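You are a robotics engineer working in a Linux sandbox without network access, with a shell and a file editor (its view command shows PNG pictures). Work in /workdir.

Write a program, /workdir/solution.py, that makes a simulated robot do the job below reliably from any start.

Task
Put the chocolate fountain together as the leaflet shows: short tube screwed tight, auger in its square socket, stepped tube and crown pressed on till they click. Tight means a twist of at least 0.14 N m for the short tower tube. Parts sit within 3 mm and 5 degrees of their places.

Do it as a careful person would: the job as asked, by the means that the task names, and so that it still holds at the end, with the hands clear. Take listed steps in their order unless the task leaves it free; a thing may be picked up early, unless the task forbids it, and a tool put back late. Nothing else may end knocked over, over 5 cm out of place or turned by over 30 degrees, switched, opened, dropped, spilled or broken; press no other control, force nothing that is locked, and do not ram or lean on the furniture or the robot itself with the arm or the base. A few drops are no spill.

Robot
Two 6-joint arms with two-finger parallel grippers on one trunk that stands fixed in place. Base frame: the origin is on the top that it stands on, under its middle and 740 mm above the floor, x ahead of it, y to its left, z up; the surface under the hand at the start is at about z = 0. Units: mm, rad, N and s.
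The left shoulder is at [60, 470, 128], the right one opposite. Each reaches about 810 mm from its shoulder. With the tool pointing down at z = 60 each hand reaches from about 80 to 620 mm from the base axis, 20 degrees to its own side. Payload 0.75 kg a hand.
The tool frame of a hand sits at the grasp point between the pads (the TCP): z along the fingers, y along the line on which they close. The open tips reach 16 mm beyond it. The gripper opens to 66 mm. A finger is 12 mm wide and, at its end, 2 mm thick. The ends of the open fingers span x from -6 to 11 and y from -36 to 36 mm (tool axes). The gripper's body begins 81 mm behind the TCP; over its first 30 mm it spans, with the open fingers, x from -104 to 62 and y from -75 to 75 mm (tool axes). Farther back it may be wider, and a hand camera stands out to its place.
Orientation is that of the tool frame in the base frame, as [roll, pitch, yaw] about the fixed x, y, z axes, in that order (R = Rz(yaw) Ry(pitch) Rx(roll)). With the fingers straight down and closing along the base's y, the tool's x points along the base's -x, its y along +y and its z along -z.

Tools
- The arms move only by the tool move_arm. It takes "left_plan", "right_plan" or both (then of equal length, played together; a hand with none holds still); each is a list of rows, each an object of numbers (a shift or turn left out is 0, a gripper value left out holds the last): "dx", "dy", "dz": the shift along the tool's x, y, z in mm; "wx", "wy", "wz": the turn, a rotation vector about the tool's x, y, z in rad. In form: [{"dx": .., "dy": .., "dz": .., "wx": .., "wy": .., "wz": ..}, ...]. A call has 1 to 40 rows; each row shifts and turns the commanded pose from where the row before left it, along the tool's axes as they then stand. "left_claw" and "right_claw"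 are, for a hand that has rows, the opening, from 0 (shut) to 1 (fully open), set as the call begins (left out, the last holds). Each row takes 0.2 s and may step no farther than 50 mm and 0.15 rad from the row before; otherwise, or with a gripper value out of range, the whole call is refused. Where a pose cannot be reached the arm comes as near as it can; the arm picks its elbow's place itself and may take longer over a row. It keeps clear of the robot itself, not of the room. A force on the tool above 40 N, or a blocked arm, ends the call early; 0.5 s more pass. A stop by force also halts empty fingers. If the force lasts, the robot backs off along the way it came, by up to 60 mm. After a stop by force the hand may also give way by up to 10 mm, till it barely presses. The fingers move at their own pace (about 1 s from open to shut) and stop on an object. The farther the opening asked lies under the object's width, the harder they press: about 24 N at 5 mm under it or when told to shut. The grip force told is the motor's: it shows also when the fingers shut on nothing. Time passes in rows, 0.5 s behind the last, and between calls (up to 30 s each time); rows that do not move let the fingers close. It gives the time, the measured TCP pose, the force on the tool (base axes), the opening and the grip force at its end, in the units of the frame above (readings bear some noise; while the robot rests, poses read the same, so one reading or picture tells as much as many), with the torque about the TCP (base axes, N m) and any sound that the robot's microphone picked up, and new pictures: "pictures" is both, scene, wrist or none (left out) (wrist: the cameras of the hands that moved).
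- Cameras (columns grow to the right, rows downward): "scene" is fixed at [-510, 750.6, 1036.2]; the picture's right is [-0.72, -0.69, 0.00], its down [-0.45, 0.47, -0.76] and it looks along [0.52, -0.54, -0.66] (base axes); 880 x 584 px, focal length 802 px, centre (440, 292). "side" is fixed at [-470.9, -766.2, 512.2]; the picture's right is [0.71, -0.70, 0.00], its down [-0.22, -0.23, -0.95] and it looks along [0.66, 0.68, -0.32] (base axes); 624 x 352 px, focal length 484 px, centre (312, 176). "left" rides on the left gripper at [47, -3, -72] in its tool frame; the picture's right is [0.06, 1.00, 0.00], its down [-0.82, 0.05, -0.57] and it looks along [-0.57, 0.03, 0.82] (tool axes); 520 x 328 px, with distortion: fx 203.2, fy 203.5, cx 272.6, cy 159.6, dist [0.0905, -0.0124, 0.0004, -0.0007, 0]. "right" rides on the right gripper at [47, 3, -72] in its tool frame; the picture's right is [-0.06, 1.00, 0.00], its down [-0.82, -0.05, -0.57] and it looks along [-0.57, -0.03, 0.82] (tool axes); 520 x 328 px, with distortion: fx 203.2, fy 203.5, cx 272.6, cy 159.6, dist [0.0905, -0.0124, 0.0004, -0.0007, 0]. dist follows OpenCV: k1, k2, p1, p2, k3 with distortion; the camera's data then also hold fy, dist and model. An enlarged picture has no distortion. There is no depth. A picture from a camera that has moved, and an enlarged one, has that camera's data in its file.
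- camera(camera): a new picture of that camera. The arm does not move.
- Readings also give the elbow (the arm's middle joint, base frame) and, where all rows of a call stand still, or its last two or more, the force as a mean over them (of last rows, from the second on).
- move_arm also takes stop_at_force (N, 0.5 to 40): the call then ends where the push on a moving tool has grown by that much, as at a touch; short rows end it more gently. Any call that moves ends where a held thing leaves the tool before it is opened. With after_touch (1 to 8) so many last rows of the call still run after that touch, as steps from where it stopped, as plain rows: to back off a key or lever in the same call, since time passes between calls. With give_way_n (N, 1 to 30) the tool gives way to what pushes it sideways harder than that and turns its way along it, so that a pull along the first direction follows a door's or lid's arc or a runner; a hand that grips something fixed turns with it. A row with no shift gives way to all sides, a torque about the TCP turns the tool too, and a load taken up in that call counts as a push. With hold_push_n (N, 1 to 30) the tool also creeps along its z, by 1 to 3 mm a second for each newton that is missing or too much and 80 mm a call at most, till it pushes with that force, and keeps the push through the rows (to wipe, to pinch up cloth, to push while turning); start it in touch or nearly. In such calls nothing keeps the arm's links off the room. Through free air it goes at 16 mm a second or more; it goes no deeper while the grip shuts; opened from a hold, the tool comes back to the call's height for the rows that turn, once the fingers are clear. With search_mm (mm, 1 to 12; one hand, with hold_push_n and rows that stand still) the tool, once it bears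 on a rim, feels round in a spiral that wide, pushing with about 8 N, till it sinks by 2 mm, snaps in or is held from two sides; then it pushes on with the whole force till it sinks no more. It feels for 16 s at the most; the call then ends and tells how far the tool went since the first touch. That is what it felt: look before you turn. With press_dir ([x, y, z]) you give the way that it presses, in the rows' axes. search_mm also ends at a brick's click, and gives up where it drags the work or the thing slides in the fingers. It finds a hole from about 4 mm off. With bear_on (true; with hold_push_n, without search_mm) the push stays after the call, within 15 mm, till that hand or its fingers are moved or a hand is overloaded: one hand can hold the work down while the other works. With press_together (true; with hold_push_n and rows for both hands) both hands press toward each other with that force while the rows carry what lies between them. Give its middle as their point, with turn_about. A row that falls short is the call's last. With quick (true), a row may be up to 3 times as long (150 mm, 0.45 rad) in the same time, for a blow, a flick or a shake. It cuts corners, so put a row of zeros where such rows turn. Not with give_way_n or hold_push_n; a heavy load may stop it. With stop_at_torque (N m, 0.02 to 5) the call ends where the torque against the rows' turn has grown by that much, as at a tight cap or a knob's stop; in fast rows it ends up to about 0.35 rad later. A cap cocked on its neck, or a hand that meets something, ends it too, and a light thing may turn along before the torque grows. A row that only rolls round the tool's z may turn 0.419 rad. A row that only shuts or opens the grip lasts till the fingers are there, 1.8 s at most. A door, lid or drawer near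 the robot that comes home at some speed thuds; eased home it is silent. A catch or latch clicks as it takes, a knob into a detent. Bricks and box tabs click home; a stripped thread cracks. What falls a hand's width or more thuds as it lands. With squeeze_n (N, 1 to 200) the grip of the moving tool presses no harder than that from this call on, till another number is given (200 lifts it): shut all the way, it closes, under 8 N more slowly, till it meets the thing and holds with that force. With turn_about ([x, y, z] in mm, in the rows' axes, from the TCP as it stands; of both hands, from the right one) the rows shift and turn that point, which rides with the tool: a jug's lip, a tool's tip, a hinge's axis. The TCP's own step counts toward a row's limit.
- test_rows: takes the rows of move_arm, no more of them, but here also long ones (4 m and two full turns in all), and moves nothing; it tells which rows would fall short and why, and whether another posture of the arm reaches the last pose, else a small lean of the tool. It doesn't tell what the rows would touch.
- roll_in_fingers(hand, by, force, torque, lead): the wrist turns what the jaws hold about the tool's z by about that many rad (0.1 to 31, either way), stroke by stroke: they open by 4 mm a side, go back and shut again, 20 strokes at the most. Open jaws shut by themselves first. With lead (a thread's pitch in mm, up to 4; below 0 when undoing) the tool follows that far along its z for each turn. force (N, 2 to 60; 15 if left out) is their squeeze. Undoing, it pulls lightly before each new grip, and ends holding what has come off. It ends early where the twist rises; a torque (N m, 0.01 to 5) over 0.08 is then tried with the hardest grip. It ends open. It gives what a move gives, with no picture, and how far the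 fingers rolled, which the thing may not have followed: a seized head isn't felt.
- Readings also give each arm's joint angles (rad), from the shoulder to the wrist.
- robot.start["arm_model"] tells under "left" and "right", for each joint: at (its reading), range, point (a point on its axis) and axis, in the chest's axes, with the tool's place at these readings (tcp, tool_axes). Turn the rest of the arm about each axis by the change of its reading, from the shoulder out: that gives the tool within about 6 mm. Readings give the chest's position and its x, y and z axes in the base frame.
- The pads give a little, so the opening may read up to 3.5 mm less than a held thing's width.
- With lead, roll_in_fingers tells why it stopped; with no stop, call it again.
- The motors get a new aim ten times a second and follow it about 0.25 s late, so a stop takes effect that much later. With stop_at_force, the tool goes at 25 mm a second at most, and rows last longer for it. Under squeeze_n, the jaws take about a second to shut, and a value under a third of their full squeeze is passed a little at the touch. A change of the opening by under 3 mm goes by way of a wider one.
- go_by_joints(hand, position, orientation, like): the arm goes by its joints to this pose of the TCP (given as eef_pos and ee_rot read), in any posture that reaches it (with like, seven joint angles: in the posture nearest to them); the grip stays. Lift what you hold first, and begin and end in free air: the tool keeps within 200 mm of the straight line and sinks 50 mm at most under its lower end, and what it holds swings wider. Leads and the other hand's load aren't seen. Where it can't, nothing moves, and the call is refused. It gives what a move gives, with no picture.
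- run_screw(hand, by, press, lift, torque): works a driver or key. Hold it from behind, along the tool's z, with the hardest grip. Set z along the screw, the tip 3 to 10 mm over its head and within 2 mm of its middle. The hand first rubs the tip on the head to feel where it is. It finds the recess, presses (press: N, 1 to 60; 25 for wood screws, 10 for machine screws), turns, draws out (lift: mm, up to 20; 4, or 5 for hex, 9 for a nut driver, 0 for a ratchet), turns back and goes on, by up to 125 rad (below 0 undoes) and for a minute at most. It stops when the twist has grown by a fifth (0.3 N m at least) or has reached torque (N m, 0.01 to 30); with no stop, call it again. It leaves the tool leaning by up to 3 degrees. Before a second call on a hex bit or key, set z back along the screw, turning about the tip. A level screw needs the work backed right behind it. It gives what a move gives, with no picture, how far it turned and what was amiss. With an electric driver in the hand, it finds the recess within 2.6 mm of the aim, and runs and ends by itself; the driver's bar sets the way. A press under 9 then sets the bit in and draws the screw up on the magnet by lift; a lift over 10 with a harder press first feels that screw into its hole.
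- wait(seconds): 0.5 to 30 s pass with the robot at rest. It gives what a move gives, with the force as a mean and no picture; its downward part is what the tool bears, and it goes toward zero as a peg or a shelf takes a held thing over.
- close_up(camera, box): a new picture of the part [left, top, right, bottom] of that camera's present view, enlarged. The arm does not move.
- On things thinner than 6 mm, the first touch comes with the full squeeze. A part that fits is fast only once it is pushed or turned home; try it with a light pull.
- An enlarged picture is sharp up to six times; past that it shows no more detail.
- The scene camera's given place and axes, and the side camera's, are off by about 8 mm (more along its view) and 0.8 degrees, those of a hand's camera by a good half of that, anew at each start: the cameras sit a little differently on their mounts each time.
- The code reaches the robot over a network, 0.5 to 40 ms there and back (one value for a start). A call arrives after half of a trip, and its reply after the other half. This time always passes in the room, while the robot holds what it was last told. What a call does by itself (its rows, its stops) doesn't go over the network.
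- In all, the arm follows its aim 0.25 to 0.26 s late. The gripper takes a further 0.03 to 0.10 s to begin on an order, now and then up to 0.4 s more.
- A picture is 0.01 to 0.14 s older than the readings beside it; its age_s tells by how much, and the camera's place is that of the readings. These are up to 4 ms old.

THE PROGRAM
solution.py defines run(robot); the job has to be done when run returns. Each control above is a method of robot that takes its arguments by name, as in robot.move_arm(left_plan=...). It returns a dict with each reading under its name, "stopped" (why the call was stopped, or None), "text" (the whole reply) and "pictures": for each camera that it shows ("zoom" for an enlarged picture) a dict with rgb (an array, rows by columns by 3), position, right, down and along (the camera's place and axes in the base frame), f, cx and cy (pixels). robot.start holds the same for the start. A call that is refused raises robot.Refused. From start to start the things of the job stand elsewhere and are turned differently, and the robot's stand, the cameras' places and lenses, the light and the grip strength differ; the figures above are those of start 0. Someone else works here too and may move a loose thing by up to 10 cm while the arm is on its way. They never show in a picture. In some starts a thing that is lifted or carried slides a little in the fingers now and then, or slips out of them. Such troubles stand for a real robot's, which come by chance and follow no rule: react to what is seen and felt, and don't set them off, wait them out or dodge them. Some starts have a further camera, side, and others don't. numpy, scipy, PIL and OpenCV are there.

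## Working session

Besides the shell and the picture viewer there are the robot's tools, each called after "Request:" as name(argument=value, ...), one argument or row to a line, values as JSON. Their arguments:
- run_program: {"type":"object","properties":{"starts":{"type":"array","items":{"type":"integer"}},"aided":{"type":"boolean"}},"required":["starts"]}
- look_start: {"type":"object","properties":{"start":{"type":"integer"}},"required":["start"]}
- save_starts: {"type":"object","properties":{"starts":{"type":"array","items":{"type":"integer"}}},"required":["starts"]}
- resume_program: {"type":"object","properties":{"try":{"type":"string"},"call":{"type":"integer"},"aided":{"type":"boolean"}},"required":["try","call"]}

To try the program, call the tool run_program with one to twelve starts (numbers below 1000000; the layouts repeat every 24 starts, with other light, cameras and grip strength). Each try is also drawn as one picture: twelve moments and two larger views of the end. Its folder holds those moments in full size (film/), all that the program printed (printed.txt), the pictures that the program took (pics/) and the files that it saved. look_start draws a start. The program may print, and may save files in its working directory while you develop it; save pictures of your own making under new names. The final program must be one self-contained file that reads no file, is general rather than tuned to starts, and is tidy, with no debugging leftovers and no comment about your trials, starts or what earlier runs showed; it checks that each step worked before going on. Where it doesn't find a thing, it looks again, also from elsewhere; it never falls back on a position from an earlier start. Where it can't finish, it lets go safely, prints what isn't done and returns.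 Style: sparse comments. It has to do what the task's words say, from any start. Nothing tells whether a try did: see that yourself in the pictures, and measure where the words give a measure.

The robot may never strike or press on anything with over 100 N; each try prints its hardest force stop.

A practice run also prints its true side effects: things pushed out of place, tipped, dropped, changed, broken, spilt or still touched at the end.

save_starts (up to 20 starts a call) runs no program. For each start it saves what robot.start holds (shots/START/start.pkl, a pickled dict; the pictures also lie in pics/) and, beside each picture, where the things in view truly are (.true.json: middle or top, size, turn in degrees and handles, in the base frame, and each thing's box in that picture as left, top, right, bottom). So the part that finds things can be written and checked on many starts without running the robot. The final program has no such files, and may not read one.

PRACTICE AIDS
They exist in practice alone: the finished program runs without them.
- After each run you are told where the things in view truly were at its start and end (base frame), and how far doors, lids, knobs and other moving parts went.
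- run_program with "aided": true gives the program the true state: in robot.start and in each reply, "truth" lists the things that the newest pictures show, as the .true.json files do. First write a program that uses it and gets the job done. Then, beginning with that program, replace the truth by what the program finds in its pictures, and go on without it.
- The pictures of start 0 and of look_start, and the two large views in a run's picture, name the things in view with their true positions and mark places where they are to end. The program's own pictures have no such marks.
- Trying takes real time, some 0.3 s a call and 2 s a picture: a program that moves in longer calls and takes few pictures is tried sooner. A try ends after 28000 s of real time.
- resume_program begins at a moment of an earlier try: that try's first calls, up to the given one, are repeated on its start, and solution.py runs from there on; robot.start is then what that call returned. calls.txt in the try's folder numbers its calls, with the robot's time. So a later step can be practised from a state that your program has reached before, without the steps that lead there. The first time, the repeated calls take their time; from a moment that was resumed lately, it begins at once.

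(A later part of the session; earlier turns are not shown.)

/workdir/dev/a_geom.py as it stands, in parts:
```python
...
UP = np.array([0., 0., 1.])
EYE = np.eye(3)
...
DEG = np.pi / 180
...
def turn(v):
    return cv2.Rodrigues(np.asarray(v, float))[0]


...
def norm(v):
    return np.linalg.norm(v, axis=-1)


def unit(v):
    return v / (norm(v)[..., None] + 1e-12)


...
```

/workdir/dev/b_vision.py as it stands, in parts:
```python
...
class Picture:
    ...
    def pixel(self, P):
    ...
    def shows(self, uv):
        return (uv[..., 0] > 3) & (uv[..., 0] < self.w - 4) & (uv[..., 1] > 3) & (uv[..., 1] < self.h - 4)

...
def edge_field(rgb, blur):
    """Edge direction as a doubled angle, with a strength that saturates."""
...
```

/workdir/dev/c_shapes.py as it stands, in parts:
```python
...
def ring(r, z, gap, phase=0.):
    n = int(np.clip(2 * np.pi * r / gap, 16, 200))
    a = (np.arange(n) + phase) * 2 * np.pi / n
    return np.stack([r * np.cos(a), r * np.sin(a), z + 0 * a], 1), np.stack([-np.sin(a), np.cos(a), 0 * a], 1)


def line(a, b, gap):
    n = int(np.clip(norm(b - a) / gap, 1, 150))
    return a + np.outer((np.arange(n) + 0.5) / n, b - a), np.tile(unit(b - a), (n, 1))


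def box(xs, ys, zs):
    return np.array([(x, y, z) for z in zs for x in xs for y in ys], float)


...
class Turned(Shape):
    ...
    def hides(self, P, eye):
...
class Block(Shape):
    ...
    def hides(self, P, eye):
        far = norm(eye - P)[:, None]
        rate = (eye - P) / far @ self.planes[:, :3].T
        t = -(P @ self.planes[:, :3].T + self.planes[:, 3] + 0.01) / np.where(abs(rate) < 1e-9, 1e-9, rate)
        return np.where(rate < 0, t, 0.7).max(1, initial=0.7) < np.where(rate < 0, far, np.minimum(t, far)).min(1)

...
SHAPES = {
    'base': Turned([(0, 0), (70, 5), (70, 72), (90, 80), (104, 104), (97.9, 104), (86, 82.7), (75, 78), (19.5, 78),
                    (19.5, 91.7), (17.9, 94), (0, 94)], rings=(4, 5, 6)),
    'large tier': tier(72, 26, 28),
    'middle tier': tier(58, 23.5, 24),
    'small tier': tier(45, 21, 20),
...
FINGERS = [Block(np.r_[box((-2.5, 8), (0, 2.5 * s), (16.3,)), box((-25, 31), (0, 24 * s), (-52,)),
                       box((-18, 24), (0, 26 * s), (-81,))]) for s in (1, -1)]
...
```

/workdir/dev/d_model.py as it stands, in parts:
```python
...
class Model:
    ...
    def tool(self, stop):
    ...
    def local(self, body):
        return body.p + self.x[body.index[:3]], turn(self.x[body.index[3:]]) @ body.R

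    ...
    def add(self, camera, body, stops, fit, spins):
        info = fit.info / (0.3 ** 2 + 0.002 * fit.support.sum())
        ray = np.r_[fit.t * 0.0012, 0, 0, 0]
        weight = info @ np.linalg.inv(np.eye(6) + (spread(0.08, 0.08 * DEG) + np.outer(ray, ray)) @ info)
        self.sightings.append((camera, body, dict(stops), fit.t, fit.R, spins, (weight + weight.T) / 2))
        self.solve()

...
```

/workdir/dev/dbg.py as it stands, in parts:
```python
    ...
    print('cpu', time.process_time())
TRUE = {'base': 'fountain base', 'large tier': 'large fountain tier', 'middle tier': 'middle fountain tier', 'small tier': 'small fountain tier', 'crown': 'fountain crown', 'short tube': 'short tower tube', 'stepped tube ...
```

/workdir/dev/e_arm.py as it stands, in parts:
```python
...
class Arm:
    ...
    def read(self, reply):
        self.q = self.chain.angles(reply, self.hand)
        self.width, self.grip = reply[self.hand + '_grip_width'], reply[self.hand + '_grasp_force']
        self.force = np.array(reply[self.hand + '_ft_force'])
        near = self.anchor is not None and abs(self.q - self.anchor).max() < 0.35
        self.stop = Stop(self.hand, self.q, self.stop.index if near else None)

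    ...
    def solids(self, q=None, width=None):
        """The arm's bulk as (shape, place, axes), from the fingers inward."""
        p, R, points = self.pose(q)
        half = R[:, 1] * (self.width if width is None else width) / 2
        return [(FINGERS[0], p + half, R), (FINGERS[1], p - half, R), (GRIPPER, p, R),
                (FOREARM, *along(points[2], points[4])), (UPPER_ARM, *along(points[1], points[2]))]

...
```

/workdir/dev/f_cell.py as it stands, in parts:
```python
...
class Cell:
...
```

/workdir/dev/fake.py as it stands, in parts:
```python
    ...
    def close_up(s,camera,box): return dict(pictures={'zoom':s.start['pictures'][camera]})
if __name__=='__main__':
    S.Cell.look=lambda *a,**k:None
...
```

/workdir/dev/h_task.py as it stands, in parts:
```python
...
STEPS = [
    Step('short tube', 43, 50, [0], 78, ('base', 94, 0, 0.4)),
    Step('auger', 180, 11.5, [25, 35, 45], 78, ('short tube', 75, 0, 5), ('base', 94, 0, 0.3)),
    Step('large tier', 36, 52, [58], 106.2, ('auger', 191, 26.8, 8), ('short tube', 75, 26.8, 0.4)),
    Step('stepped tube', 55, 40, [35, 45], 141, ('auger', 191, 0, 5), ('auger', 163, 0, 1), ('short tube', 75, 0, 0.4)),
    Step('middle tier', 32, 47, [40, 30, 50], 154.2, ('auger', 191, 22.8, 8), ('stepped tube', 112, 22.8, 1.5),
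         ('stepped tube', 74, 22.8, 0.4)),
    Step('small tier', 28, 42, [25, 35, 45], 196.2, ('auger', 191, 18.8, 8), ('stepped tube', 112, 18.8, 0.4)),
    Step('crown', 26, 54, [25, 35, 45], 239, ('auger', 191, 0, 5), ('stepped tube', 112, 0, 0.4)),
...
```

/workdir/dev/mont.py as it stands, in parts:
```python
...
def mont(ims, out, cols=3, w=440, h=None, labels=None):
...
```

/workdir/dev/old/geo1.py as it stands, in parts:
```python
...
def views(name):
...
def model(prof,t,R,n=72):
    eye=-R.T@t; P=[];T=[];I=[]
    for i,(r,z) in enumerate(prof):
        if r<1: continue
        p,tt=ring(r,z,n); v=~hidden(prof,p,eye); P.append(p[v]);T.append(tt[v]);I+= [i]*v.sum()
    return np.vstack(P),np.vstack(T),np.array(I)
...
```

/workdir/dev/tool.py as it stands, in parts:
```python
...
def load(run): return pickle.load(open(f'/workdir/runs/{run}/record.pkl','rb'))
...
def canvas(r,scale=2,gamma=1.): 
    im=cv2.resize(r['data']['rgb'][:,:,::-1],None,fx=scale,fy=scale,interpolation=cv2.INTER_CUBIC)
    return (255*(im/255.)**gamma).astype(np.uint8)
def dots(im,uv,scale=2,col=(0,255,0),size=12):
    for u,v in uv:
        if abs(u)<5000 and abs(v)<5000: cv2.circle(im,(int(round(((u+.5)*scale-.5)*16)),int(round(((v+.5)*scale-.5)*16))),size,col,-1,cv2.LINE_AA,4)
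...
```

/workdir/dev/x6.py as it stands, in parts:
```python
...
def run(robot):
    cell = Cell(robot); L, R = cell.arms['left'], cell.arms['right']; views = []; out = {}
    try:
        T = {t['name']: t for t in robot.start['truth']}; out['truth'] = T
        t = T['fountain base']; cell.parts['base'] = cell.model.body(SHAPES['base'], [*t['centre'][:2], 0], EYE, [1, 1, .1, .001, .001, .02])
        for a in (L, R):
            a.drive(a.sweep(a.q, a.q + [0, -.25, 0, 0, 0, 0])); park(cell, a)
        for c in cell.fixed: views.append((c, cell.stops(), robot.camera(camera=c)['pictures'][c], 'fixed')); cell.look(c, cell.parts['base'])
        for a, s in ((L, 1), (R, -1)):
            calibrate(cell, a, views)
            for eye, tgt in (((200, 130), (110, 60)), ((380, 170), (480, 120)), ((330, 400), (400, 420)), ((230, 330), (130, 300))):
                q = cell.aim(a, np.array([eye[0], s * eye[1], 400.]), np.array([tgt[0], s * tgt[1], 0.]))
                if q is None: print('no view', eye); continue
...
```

View /tmp/m.png

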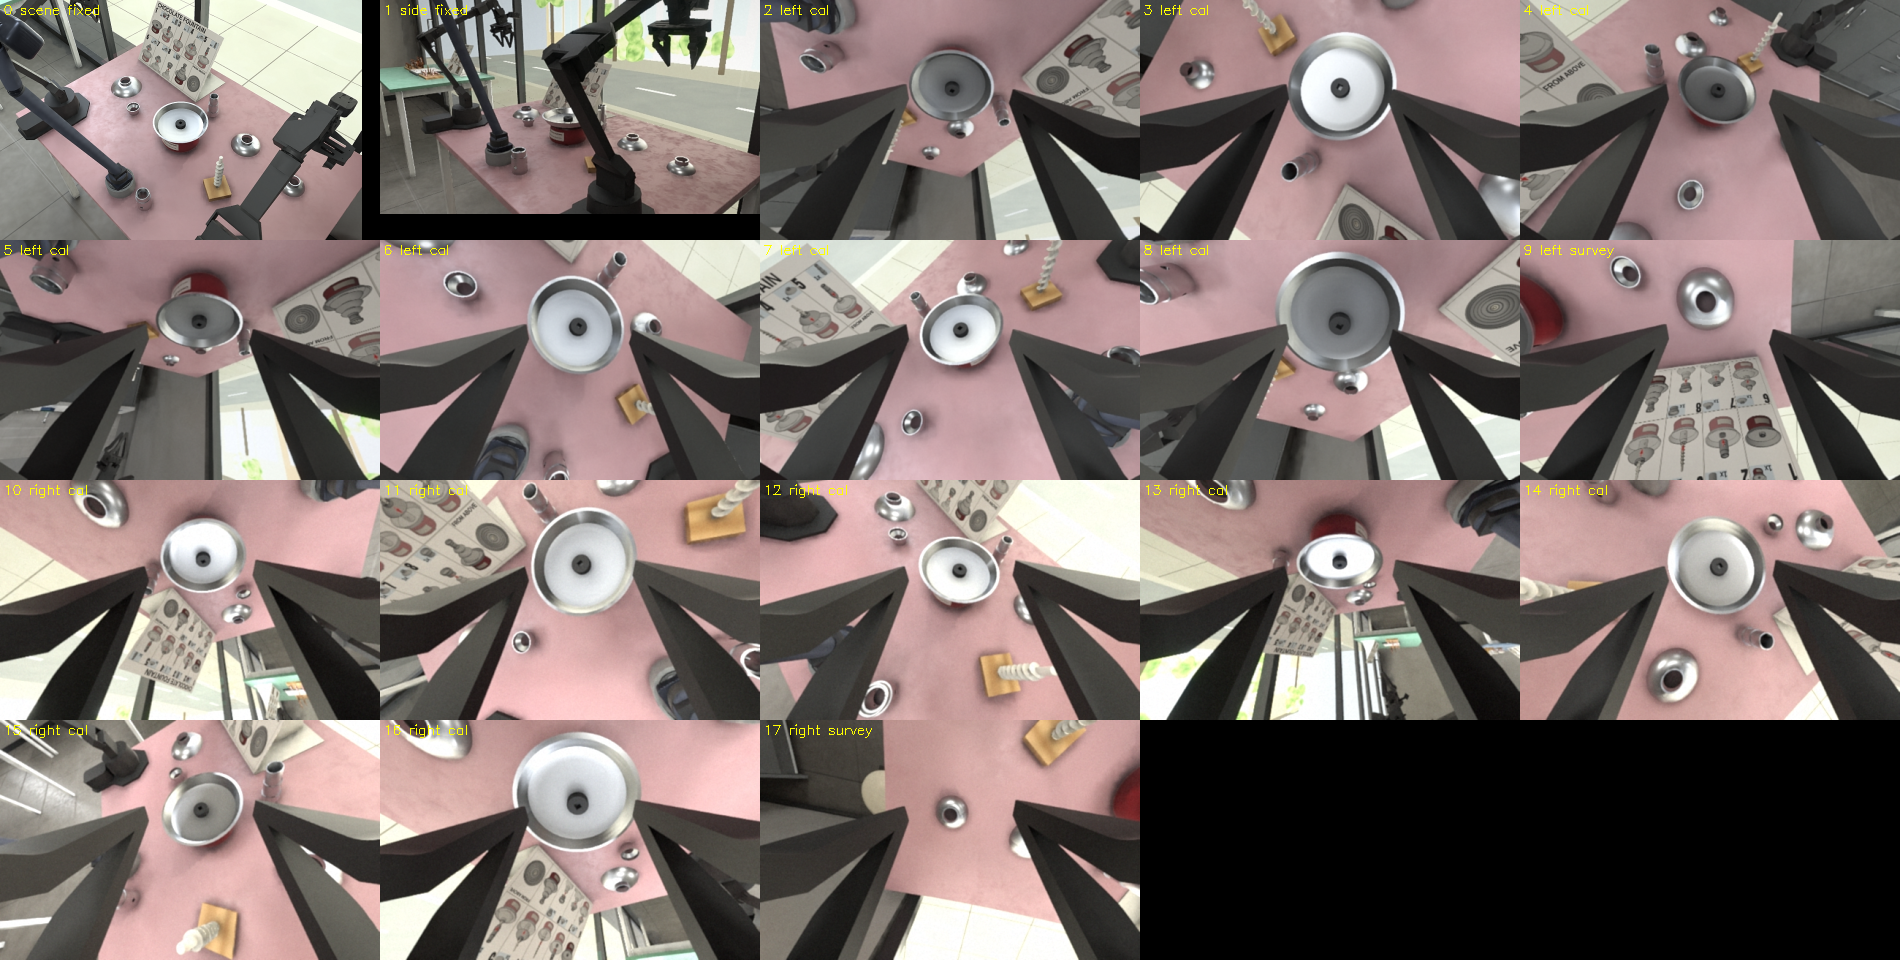

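```bash
cd /workdir/dev; cat > /tmp/find1.py <<'E'
exec(open('/workdir/dev/tool.py').read()); exec(open('/workdir/dev/e_arm.py').read()); exec(open('/workdir/dev/f_cell.py').read())
import time
TRUE = {'base': 'fountain base', 'large tier': 'large fountain tier', 'middle tier': 'middle fountain tier', 'small tier': 'small fountain tier', 'crown': 'fountain crown', 'short tube': 'short tower tube', 'stepped tube': 'stepped tower tube', 'stand': 'auger stand', 'auger': 'fountain auger'}
CELL = 2.5
TABLE = np.stack(np.meshgrid(np.arange(-100, 720, CELL), np.arange(-720, 720, CELL), 0.), -1)[:, :, 0]
MARKS = {'base': [(104, 104), (97.9, 104)], 'large tier': [(72, 0), (26, 42), (23, 42)], 'middle tier': [(58, 0), (23.5, 38), (20.5, 38)], 'small tier': [(45, 0), (21, 34), (18, 34)],
  'crown': [(27, 32), (25, 32), (14.4, 15)], 'short tube': [(22, 75), (19, 75), (25, 55), (25, 0)], 'stepped tube': [(17, 112), (15, 112), (22.5, 36), (20, 74)]}
def stencil(P, T):
    half = int(abs(P[:, :2]).max() / CELL) + 2
    at = np.round(P[:, :2] / CELL).astype(int) + half
    out = np.zeros((2, 2 * half + 1, 2 * half + 1), np.float32)
    for s, v in zip(out, (T[:, 1] ** 2 - T[:, 0] ** 2, -2 * T[:, 0] * T[:, 1])):
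        np.add.at(s, (at[:, 1], at[:, 0]), v / len(P))
    return out
def square(yaw):
    c = box((-40, 40), (-40, 40), (0,))[[0, 1, 3, 2, 0]] @ turn(UP * yaw).T
    return [np.vstack(a) for a in zip(*(line(a, b, 1) for a, b in zip(c, c[1:])))]
def maps(pic, p, R, screens):
    F = {}
    def field(z):
        if z not in F:
            uv = pic.pixel((TABLE[::4, ::4] + z * UP - p) @ R).astype(np.float32)
            g = np.stack(np.meshgrid(np.arange(TABLE.shape[1]) / 4, np.arange(TABLE.shape[0]) / 4), -1).astype(np.float32)
            uv = pic.pixel(((TABLE + z * UP - p) @ R).astype(np.float32)).astype(np.float32)
            F[z] = edge_field(cv2.remap(pic.smooth, uv[..., 0], uv[..., 1], cv2.INTER_LINEAR, borderMode=cv2.BORDER_REPLICATE), 0.7)
        return F[z]
    def resp(z, st): return sum(cv2.filter2D(f, -1, s) for f, s in zip(field(z), st))
    out = {n: np.array([resp(z, stencil(*ring(r, 0, 1))) for r, z in m]) for n, m in MARKS.items()}
    out['stand'] = np.array([resp(21, stencil(*square(a))) for a in np.arange(12) * 7.5 * DEG])
    G = TABLE[4::8, 4::8]; P = (G + 40 * UP - p).reshape(-1, 3) @ R
    w = pic.shows(pic.pixel(P)) & (P[:, 2] > 50)
    for sh, t2, R2 in screens: w[w] = ~sh.hides((P[w] - t2) @ R2, -R2.T @ t2)
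    size = norm(P) ** 2 / (p[2] - 40) / pic.f[0]
    w = w * np.clip(1.6 - size / 3.5, 0, 1)
    w = cv2.resize(cv2.erode(w.reshape(G.shape[:2]).astype(np.float32), np.ones((3, 3))), TABLE.shape[1::-1])
    return out, w
if __name__ == '__main__':
  for n in sys.argv[1:]:
    d = pickle.load(open(f'/workdir/runs/008_start{n}/views.pkl', 'rb'))
    class Rb: start = d['start']
    cell = Cell(Rb); T = d['truth']; S = {}; W = 0; t0 = time.time(); ALL = []
    for v in d['views']:
        p, R = v['cam']; sol = cell.fixtures + [(SHAPES['base'], np.array([*T['fountain base']['centre'][:2], 0.]), EYE)]
        for h, a in cell.arms.items():
            if h == v['camera']:
                cp, cR = cell.model.local(cell.model.cameras[h]); Rt = R @ cR.T; pt = p - Rt @ cp; sol = sol + [(FINGERS[0], pt + 33 * Rt[:, 1], Rt), (FINGERS[1], pt - 33 * Rt[:, 1], Rt)]
            else: sol = sol + a.solids(v['q'][h])
        o, w = maps(Picture(v['data']), p, R, [(sh, R.T @ (q - p), R.T @ Q) for sh, q, Q in sol])
        W = W + w
        for k in o: S[k] = S.get(k, 0) + o[k] * w
    print('start', n, time.time() - t0)
    for k in S:
        if k == 'base': continue
        m = S[k] / (W + 0.5); c = T[TRUE[k]]['centre']
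        sc = m.max(0) if k == 'stand' else m.mean(0)
        i, j = np.nonzero(sc == maximum_filter(sc, 15)); o = np.argsort(-sc[i, j])[:4]
        s = ''
        for a in o:
            P = TABLE[i[a], j[a]]; who = min(TRUE, key=lambda q: norm(P[:2] - T[TRUE[q]]['centre'][:2])); dd = norm(P[:2] - T[TRUE[who]]['centre'][:2])
            s += f' {sc[i[a], j[a]]:.2f}:{"OK" if norm(P[:2] - c[:2]) < 10 else who[:7] if dd < 60 else "-"}({dd:.0f})'
        ii, jj = int(round((c[1] + 720) / CELL)), int(round((c[0] + 100) / CELL))
        print(f'  {k:13s} W={W[ii, jj]:.1f}', s, '' if k == 'stand' else m[:, i[o[0]], j[o[0]]])
E
python3 /tmp/find1.py 1 3 6 7 8 9 11
```

```text
start 1 75.05321311950684
  large tier    W=3.2  0.37:OK(2) 0.28:middle (2) 0.22:crown(4) 0.14:small t(7) [0.25 0.33 0.54]
  middle tier   W=4.8  0.49:OK(1) 0.40:large t(4) 0.24:small t(2) 0.21:crown(4) [0.42 0.39 0.64]
  small tier    W=3.2  0.40:middle (4) 0.39:OK(1) 0.30:large t(6) 0.24:crown(7) [0.08 0.55 0.56]
  crown         W=2.0  0.39:OK(2) 0.26:large t(1) 0.26:middle (9) 0.21:small t(4) [0.39 0.38 0.41]
  short tube    W=4.6  0.26:OK(3) 0.19:crown(2) 0.14:-(181) 0.12:small t(19) [0.31 0.45 0.14 0.16]
  stepped tube  W=1.8  0.21:OK(2) 0.19:crown(9) 0.16:crown(56) 0.15:large t(4) [0.25 0.33 0.15 0.09]
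  stand         W=1.4  0.25:OK(2) 0.21:-(410) 0.20:middle (5) 0.19:-(231) 
start 3 71.97172999382019
  large tier    W=5.9  0.45:OK(1) 0.23:middle (9) 0.18:crown(6) 0.17:small t(8) [0.38 0.37 0.59]
  middle tier   W=1.8  0.43:large t(2) 0.38:OK(1) 0.27:small t(4) 0.24:crown(5) [0.18 0.56 0.57]
  small tier    W=5.3  0.44:OK(2) 0.33:middle (2) 0.28:large t(5) 0.24:short t(21) [0.41 0.4  0.5 ]
  crown         W=4.4  0.39:OK(1) 0.29:large t(5) 0.27:small t(7) 0.22:-(237) [0.35 0.43 0.4 ]
  short tube    W=1.2  0.26:OK(2) 0.21:middle (38) 0.15:large t(5) 0.14:-(213) [0.27 0.4  0.2  0.16]
  stepped tube  W=6.0  0.27:OK(1) 0.22:large t(2) 0.22:-(70) 0.18:short t(23) [0.36 0.48 0.09 0.14]
  stand         W=5.9  0.36:OK(2) 0.20:-(452) 0.19:-(433) 0.19:-(379) 
start 6 82.23100113868713
  large tier    W=1.3  0.35:OK(3) 0.28:middle (6) 0.19:small t(6) 0.16:crown(6) [0.29 0.27 0.49]
  middle tier   W=4.5  0.48:OK(1) 0.33:large t(4) 0.28:small t(4) 0.15:large t(48) [0.43 0.4  0.61]
  small tier    W=1.6  0.41:middle (3) 0.40:OK(2) 0.24:large t(3) 0.18:-(204) [0.1  0.56 0.58]
  crown         W=1.5  0.31:OK(1) 0.26:small t(4) 0.25:middle (8) 0.24:large t(3) [0.34 0.32 0.27]
  short tube    W=5.4  0.31:OK(3) 0.23:large t(11) 0.21:small t(1) 0.17:large t(53) [0.36 0.47 0.15 0.24]
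  stepped tube  W=6.6  0.26:small t(2) 0.25:OK(2) 0.22:large t(23) 0.22:-(61) [0.25 0.24 0.26 0.27]
  stand         W=5.7  0.32:OK(1) 0.21:-(426) 0.20:-(377) 0.19:-(424) 
start 7 79.56329584121704
  large tier    W=1.7  0.43:OK(4) 0.28:middle (6) 0.23:crown(7) 0.20:small t(13) [0.35 0.42 0.51]
  middle tier   W=4.1  0.46:OK(0) 0.38:large t(1) 0.28:crown(5) 0.26:small t(2) [0.39 0.36 0.62]
  small tier    W=1.0  0.45:middle (2) 0.37:OK(1) 0.30:large t(6) 0.25:crown(5) [0.14 0.59 0.62]
  crown         W=5.8  0.46:OK(2) 0.31:large t(5) 0.27:middle (11) 0.26:small t(11) [0.4  0.5  0.47]
  short tube    W=1.9  0.32:large t(4) 0.25:OK(3) 0.21:small t(5) 0.18:large t(37) [0.34 0.36 0.25 0.32]
  stepped tube  W=5.6  0.38:large t(4) 0.28:OK(1) 0.24:small t(19) 0.18:-(63) [0.37 0.31 0.47 0.37]
  stand         W=4.6  0.36:OK(2) 0.21:-(546) 0.20:large t(20) 0.19:middle (5) 
start 8 74.21441459655762
  large tier    W=1.2  0.30:OK(2) 0.23:middle (6) 0.20:crown(5) 0.15:-(250) [0.28 0.3  0.33]
  middle tier   W=1.1  0.32:OK(2) 0.26:crown(3) 0.23:large t(1) 0.16:-(87) [0.28 0.33 0.36]
  small tier    W=1.1  0.25:crown(7) 0.22:-(84) 0.22:middle (2) 0.21:OK(2) [0.15 0.3  0.29]
  crown         W=3.6  0.46:OK(0) 0.21:large t(8) 0.20:-(256) 0.20:middle (13) [0.43 0.48 0.46]
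  short tube    W=5.8  0.27:OK(2) 0.15:small t(15) 0.15:large t(36) 0.14:-(82) [0.36 0.42 0.19 0.1 ]
  stepped tube  W=1.8  0.27:OK(5) 0.21:small t(10) 0.15:-(83) 0.14:short t(4) [0.35 0.42 0.11 0.19]
  stand         W=1.3  0.23:OK(4) 0.22:-(371) 0.21:-(207) 0.21:-(261) 
start 9 76.0868308544159
  large tier    W=3.8  0.43:OK(0) 0.23:crown(20) 0.23:middle (5) 0.18:small t(5) [0.34 0.36 0.6 ]
  middle tier   W=3.2  0.39:large t(0) 0.39:OK(1) 0.26:small t(8) 0.20:crown(11) [0.17 0.52 0.49]
  small tier    W=2.1  0.39:OK(3) 0.30:middle (2) 0.27:large t(3) 0.21:crown(11) [0.32 0.38 0.49]
  crown         W=0.7  0.28:large t(5) 0.27:OK(5) 0.25:small t(5) 0.21:middle (10) [0.34 0.38 0.13]
  short tube    W=6.8  0.27:OK(3) 0.17:large t(0) 0.16:small t(5) 0.16:-(74) [0.32 0.45 0.2  0.11]
  stepped tube  W=4.6  0.29:OK(2) 0.23:large t(0) 0.21:small t(6) 0.15:-(96) [0.43 0.55 0.08 0.1 ]
  stand         W=2.0  0.26:OK(0) 0.17:small t(18) 0.16:large t(23) 0.15:-(374) 
start 11 91.3232159614563
  large tier    W=5.6  0.42:OK(2) 0.26:middle (5) 0.20:crown(5) 0.13:-(196) [0.35 0.33 0.59]
  middle tier   W=3.4  0.45:large t(2) 0.45:OK(1) 0.27:crown(4) 0.20:small t(6) [0.2  0.54 0.61]
  small tier    W=2.2  0.37:OK(1) 0.35:middle (3) 0.31:large t(7) 0.22:crown(4) [0.3  0.3  0.52]
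  crown         W=5.8  0.41:OK(2) 0.28:large t(4) 0.22:middle (2) 0.21:-(203) [0.38 0.42 0.42]
  short tube    W=4.2  0.23:OK(2) 0.15:stepped(10) 0.14:-(265) 0.14:-(190) [0.24 0.45 0.15 0.08]
  stepped tube  W=1.9  0.24:OK(2) 0.19:large t(7) 0.14:-(230) 0.13:-(380) [0.3  0.4  0.18 0.09]
  stand         W=5.3  0.34:OK(1) 0.25:-(472) 0.19:-(243) 0.19:middle (17) 
```

```bash
cd /workdir/dev; cat > /tmp/t1.py <<'E'
exec(open('/workdir/dev/tool.py').read())
D=load('006_start0')['record']; ims=[]
for i,(rim,col,neck) in ((53,(72,26,28)),(114,(45,21,20))):
    r=D[i]; pic=Picture(r['data']); t,R,q=r['fit']; im=canvas(r,1.7)
    for u in np.linspace(0,1,9):
        P,_=ring(rim+(col-rim)*u, neck*(1-(1-u)**2),1.5); dots(im,pic.pixel(P@R.T+t),1.7,size=10)
    ims.append(im)
mont(ims,'/tmp/m.png',2,884)
E
python3 /tmp/t1.py
```

```text
(no output)
```

View /tmp/m.png

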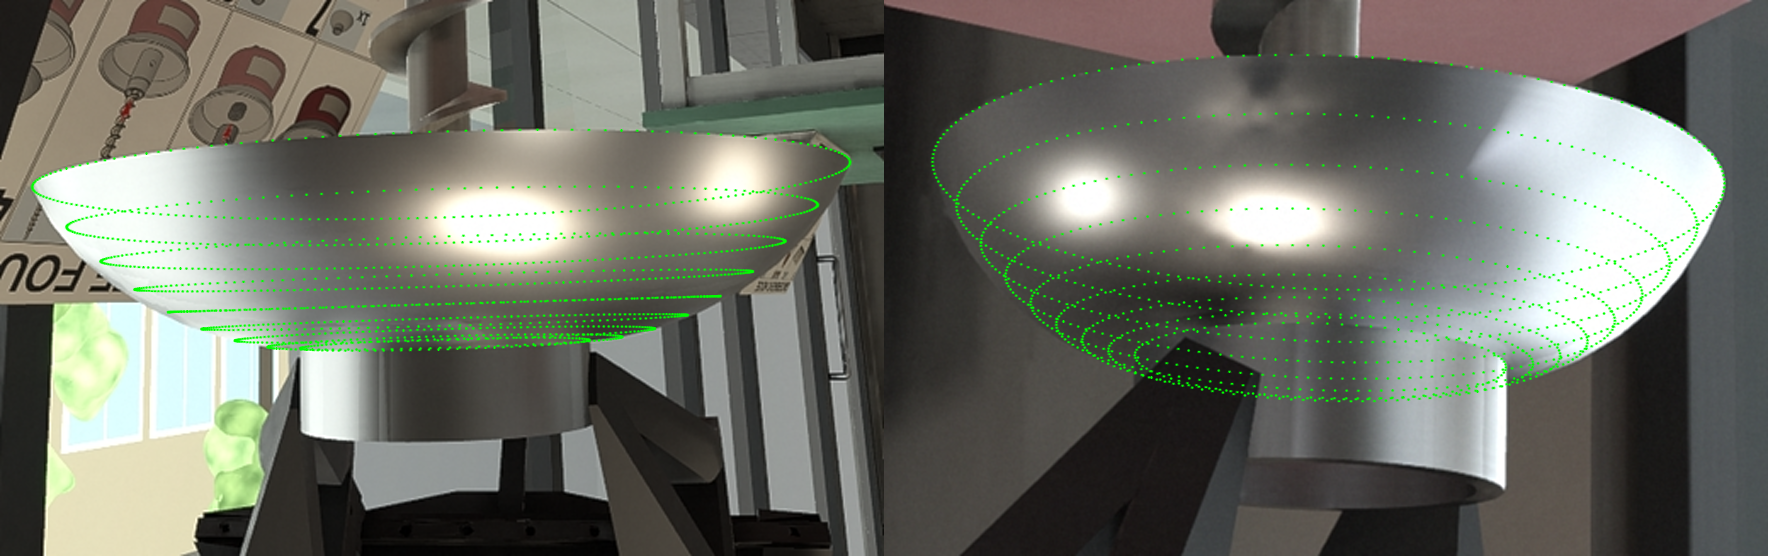

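```bash
cd /workdir/dev; cat > /tmp/st1.py <<'E'
exec(open('/workdir/dev/tool.py').read())
import time, itertools
sift=cv2.SIFT_create(600)
def rays(pic,uv,R):
    K=np.array([[pic.f[0],0,pic.c[0]],[0,pic.f[1],pic.c[1]],[0,0,1]])
    xy=cv2.undistortPoints(uv[:,None].astype(float),K,None if pic.dist is None else np.array(pic.dist,float))[:,0]
    return unit(np.c_[xy,np.ones(len(xy))])@R.T
ims=[]
for n in sys.argv[1:]:
    d=pickle.load(open(f'/workdir/runs/008_start{n}/views.pkl','rb')); T=d['truth']; F=[]; t0=time.time()
    for v in d['views']:
        pic=Picture(v['data']); k,de=sift.detectAndCompute(cv2.resize(cv2.cvtColor(pic.rgb,cv2.COLOR_RGB2GRAY),None,fx=1,fy=1),None)
        F.append((v['cam'][0],rays(pic,np.array([a.pt for a in k]),v['cam'][1]),unit(de)))
    pts=[]
    for (p,A,a),(q,B,b) in itertools.combinations(F,2):
        s=a@b.T; j=s.argmax(1); i=np.nonzero((s.argmax(0)[j]==np.arange(len(j)))&(s.max(1)>0.88))[0]; A2,B2=A[i],B[j[i]]
        N=np.cross(A2,B2); n2=(N*N).sum(1)
        u=(np.cross(q-p,B2)*N).sum(1)/n2; w=(np.cross(q-p,A2)*N).sum(1)/n2; miss=abs(N@(q-p))/np.sqrt(n2)
        ok=(u>150)&(w>150)&(miss<2.5)&(n2>0.02); pts.append((p+u[:,None]*A2)[ok])
    P=np.vstack(pts); P=P[(P[:,2]>15)&(P[:,2]<400)&(P[:,0]>0)&(P[:,0]<800)&(abs(P[:,1])<750)]
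    for k,t in T.items():
        if 'leaflet' not in k: P=P[norm(P[:,:2]-t['centre'][:2])>t['size'][0]/2+30]
    D=norm(P[:,None]-P); keep=(D<40).sum(1)>=6
    im=np.full((500,600,3),255,np.uint8)
    for x,kk in zip(P,keep):
        c=(0,0,255) if kk else (255,160,0); cv2.circle(im,(int(x[0]/3),int(250-x[1]/3)),1,c,-1); cv2.circle(im,(int(300+x[0]/3),int(250-x[2]/3)),1,c,-1)
    t=T['fountain leaflet']; c=box((-210,210),(-96.5,96.5),(0,))[[0,1,3,2]]@turn(UP*t['yaw']*DEG).T+t['centre']
    cv2.polylines(im,[np.stack([c[:,0]/3,250-c[:,1]/3],1).astype(np.int32)],True,(0,160,0)); cv2.line(im,(300,250),(600,250),0); cv2.line(im,(300,250-88),(600,250-88),(0,160,0)); ims.append(im); print(n,len(P),keep.sum(),time.time()-t0)
mont(ims,'/tmp/m.png',4,450)
E
python3 /tmp/st1.py 1 3 6 7 8 9 11
```

```text
1 381 339 1.5597929954528809
3 741 711 1.7445673942565918
6 389 303 1.6272530555725098
7 566 512 1.7715370655059814
8 354 311 1.2007358074188232
9 630 595 1.2731447219848633
11 379 346 1.1862714290618896
```

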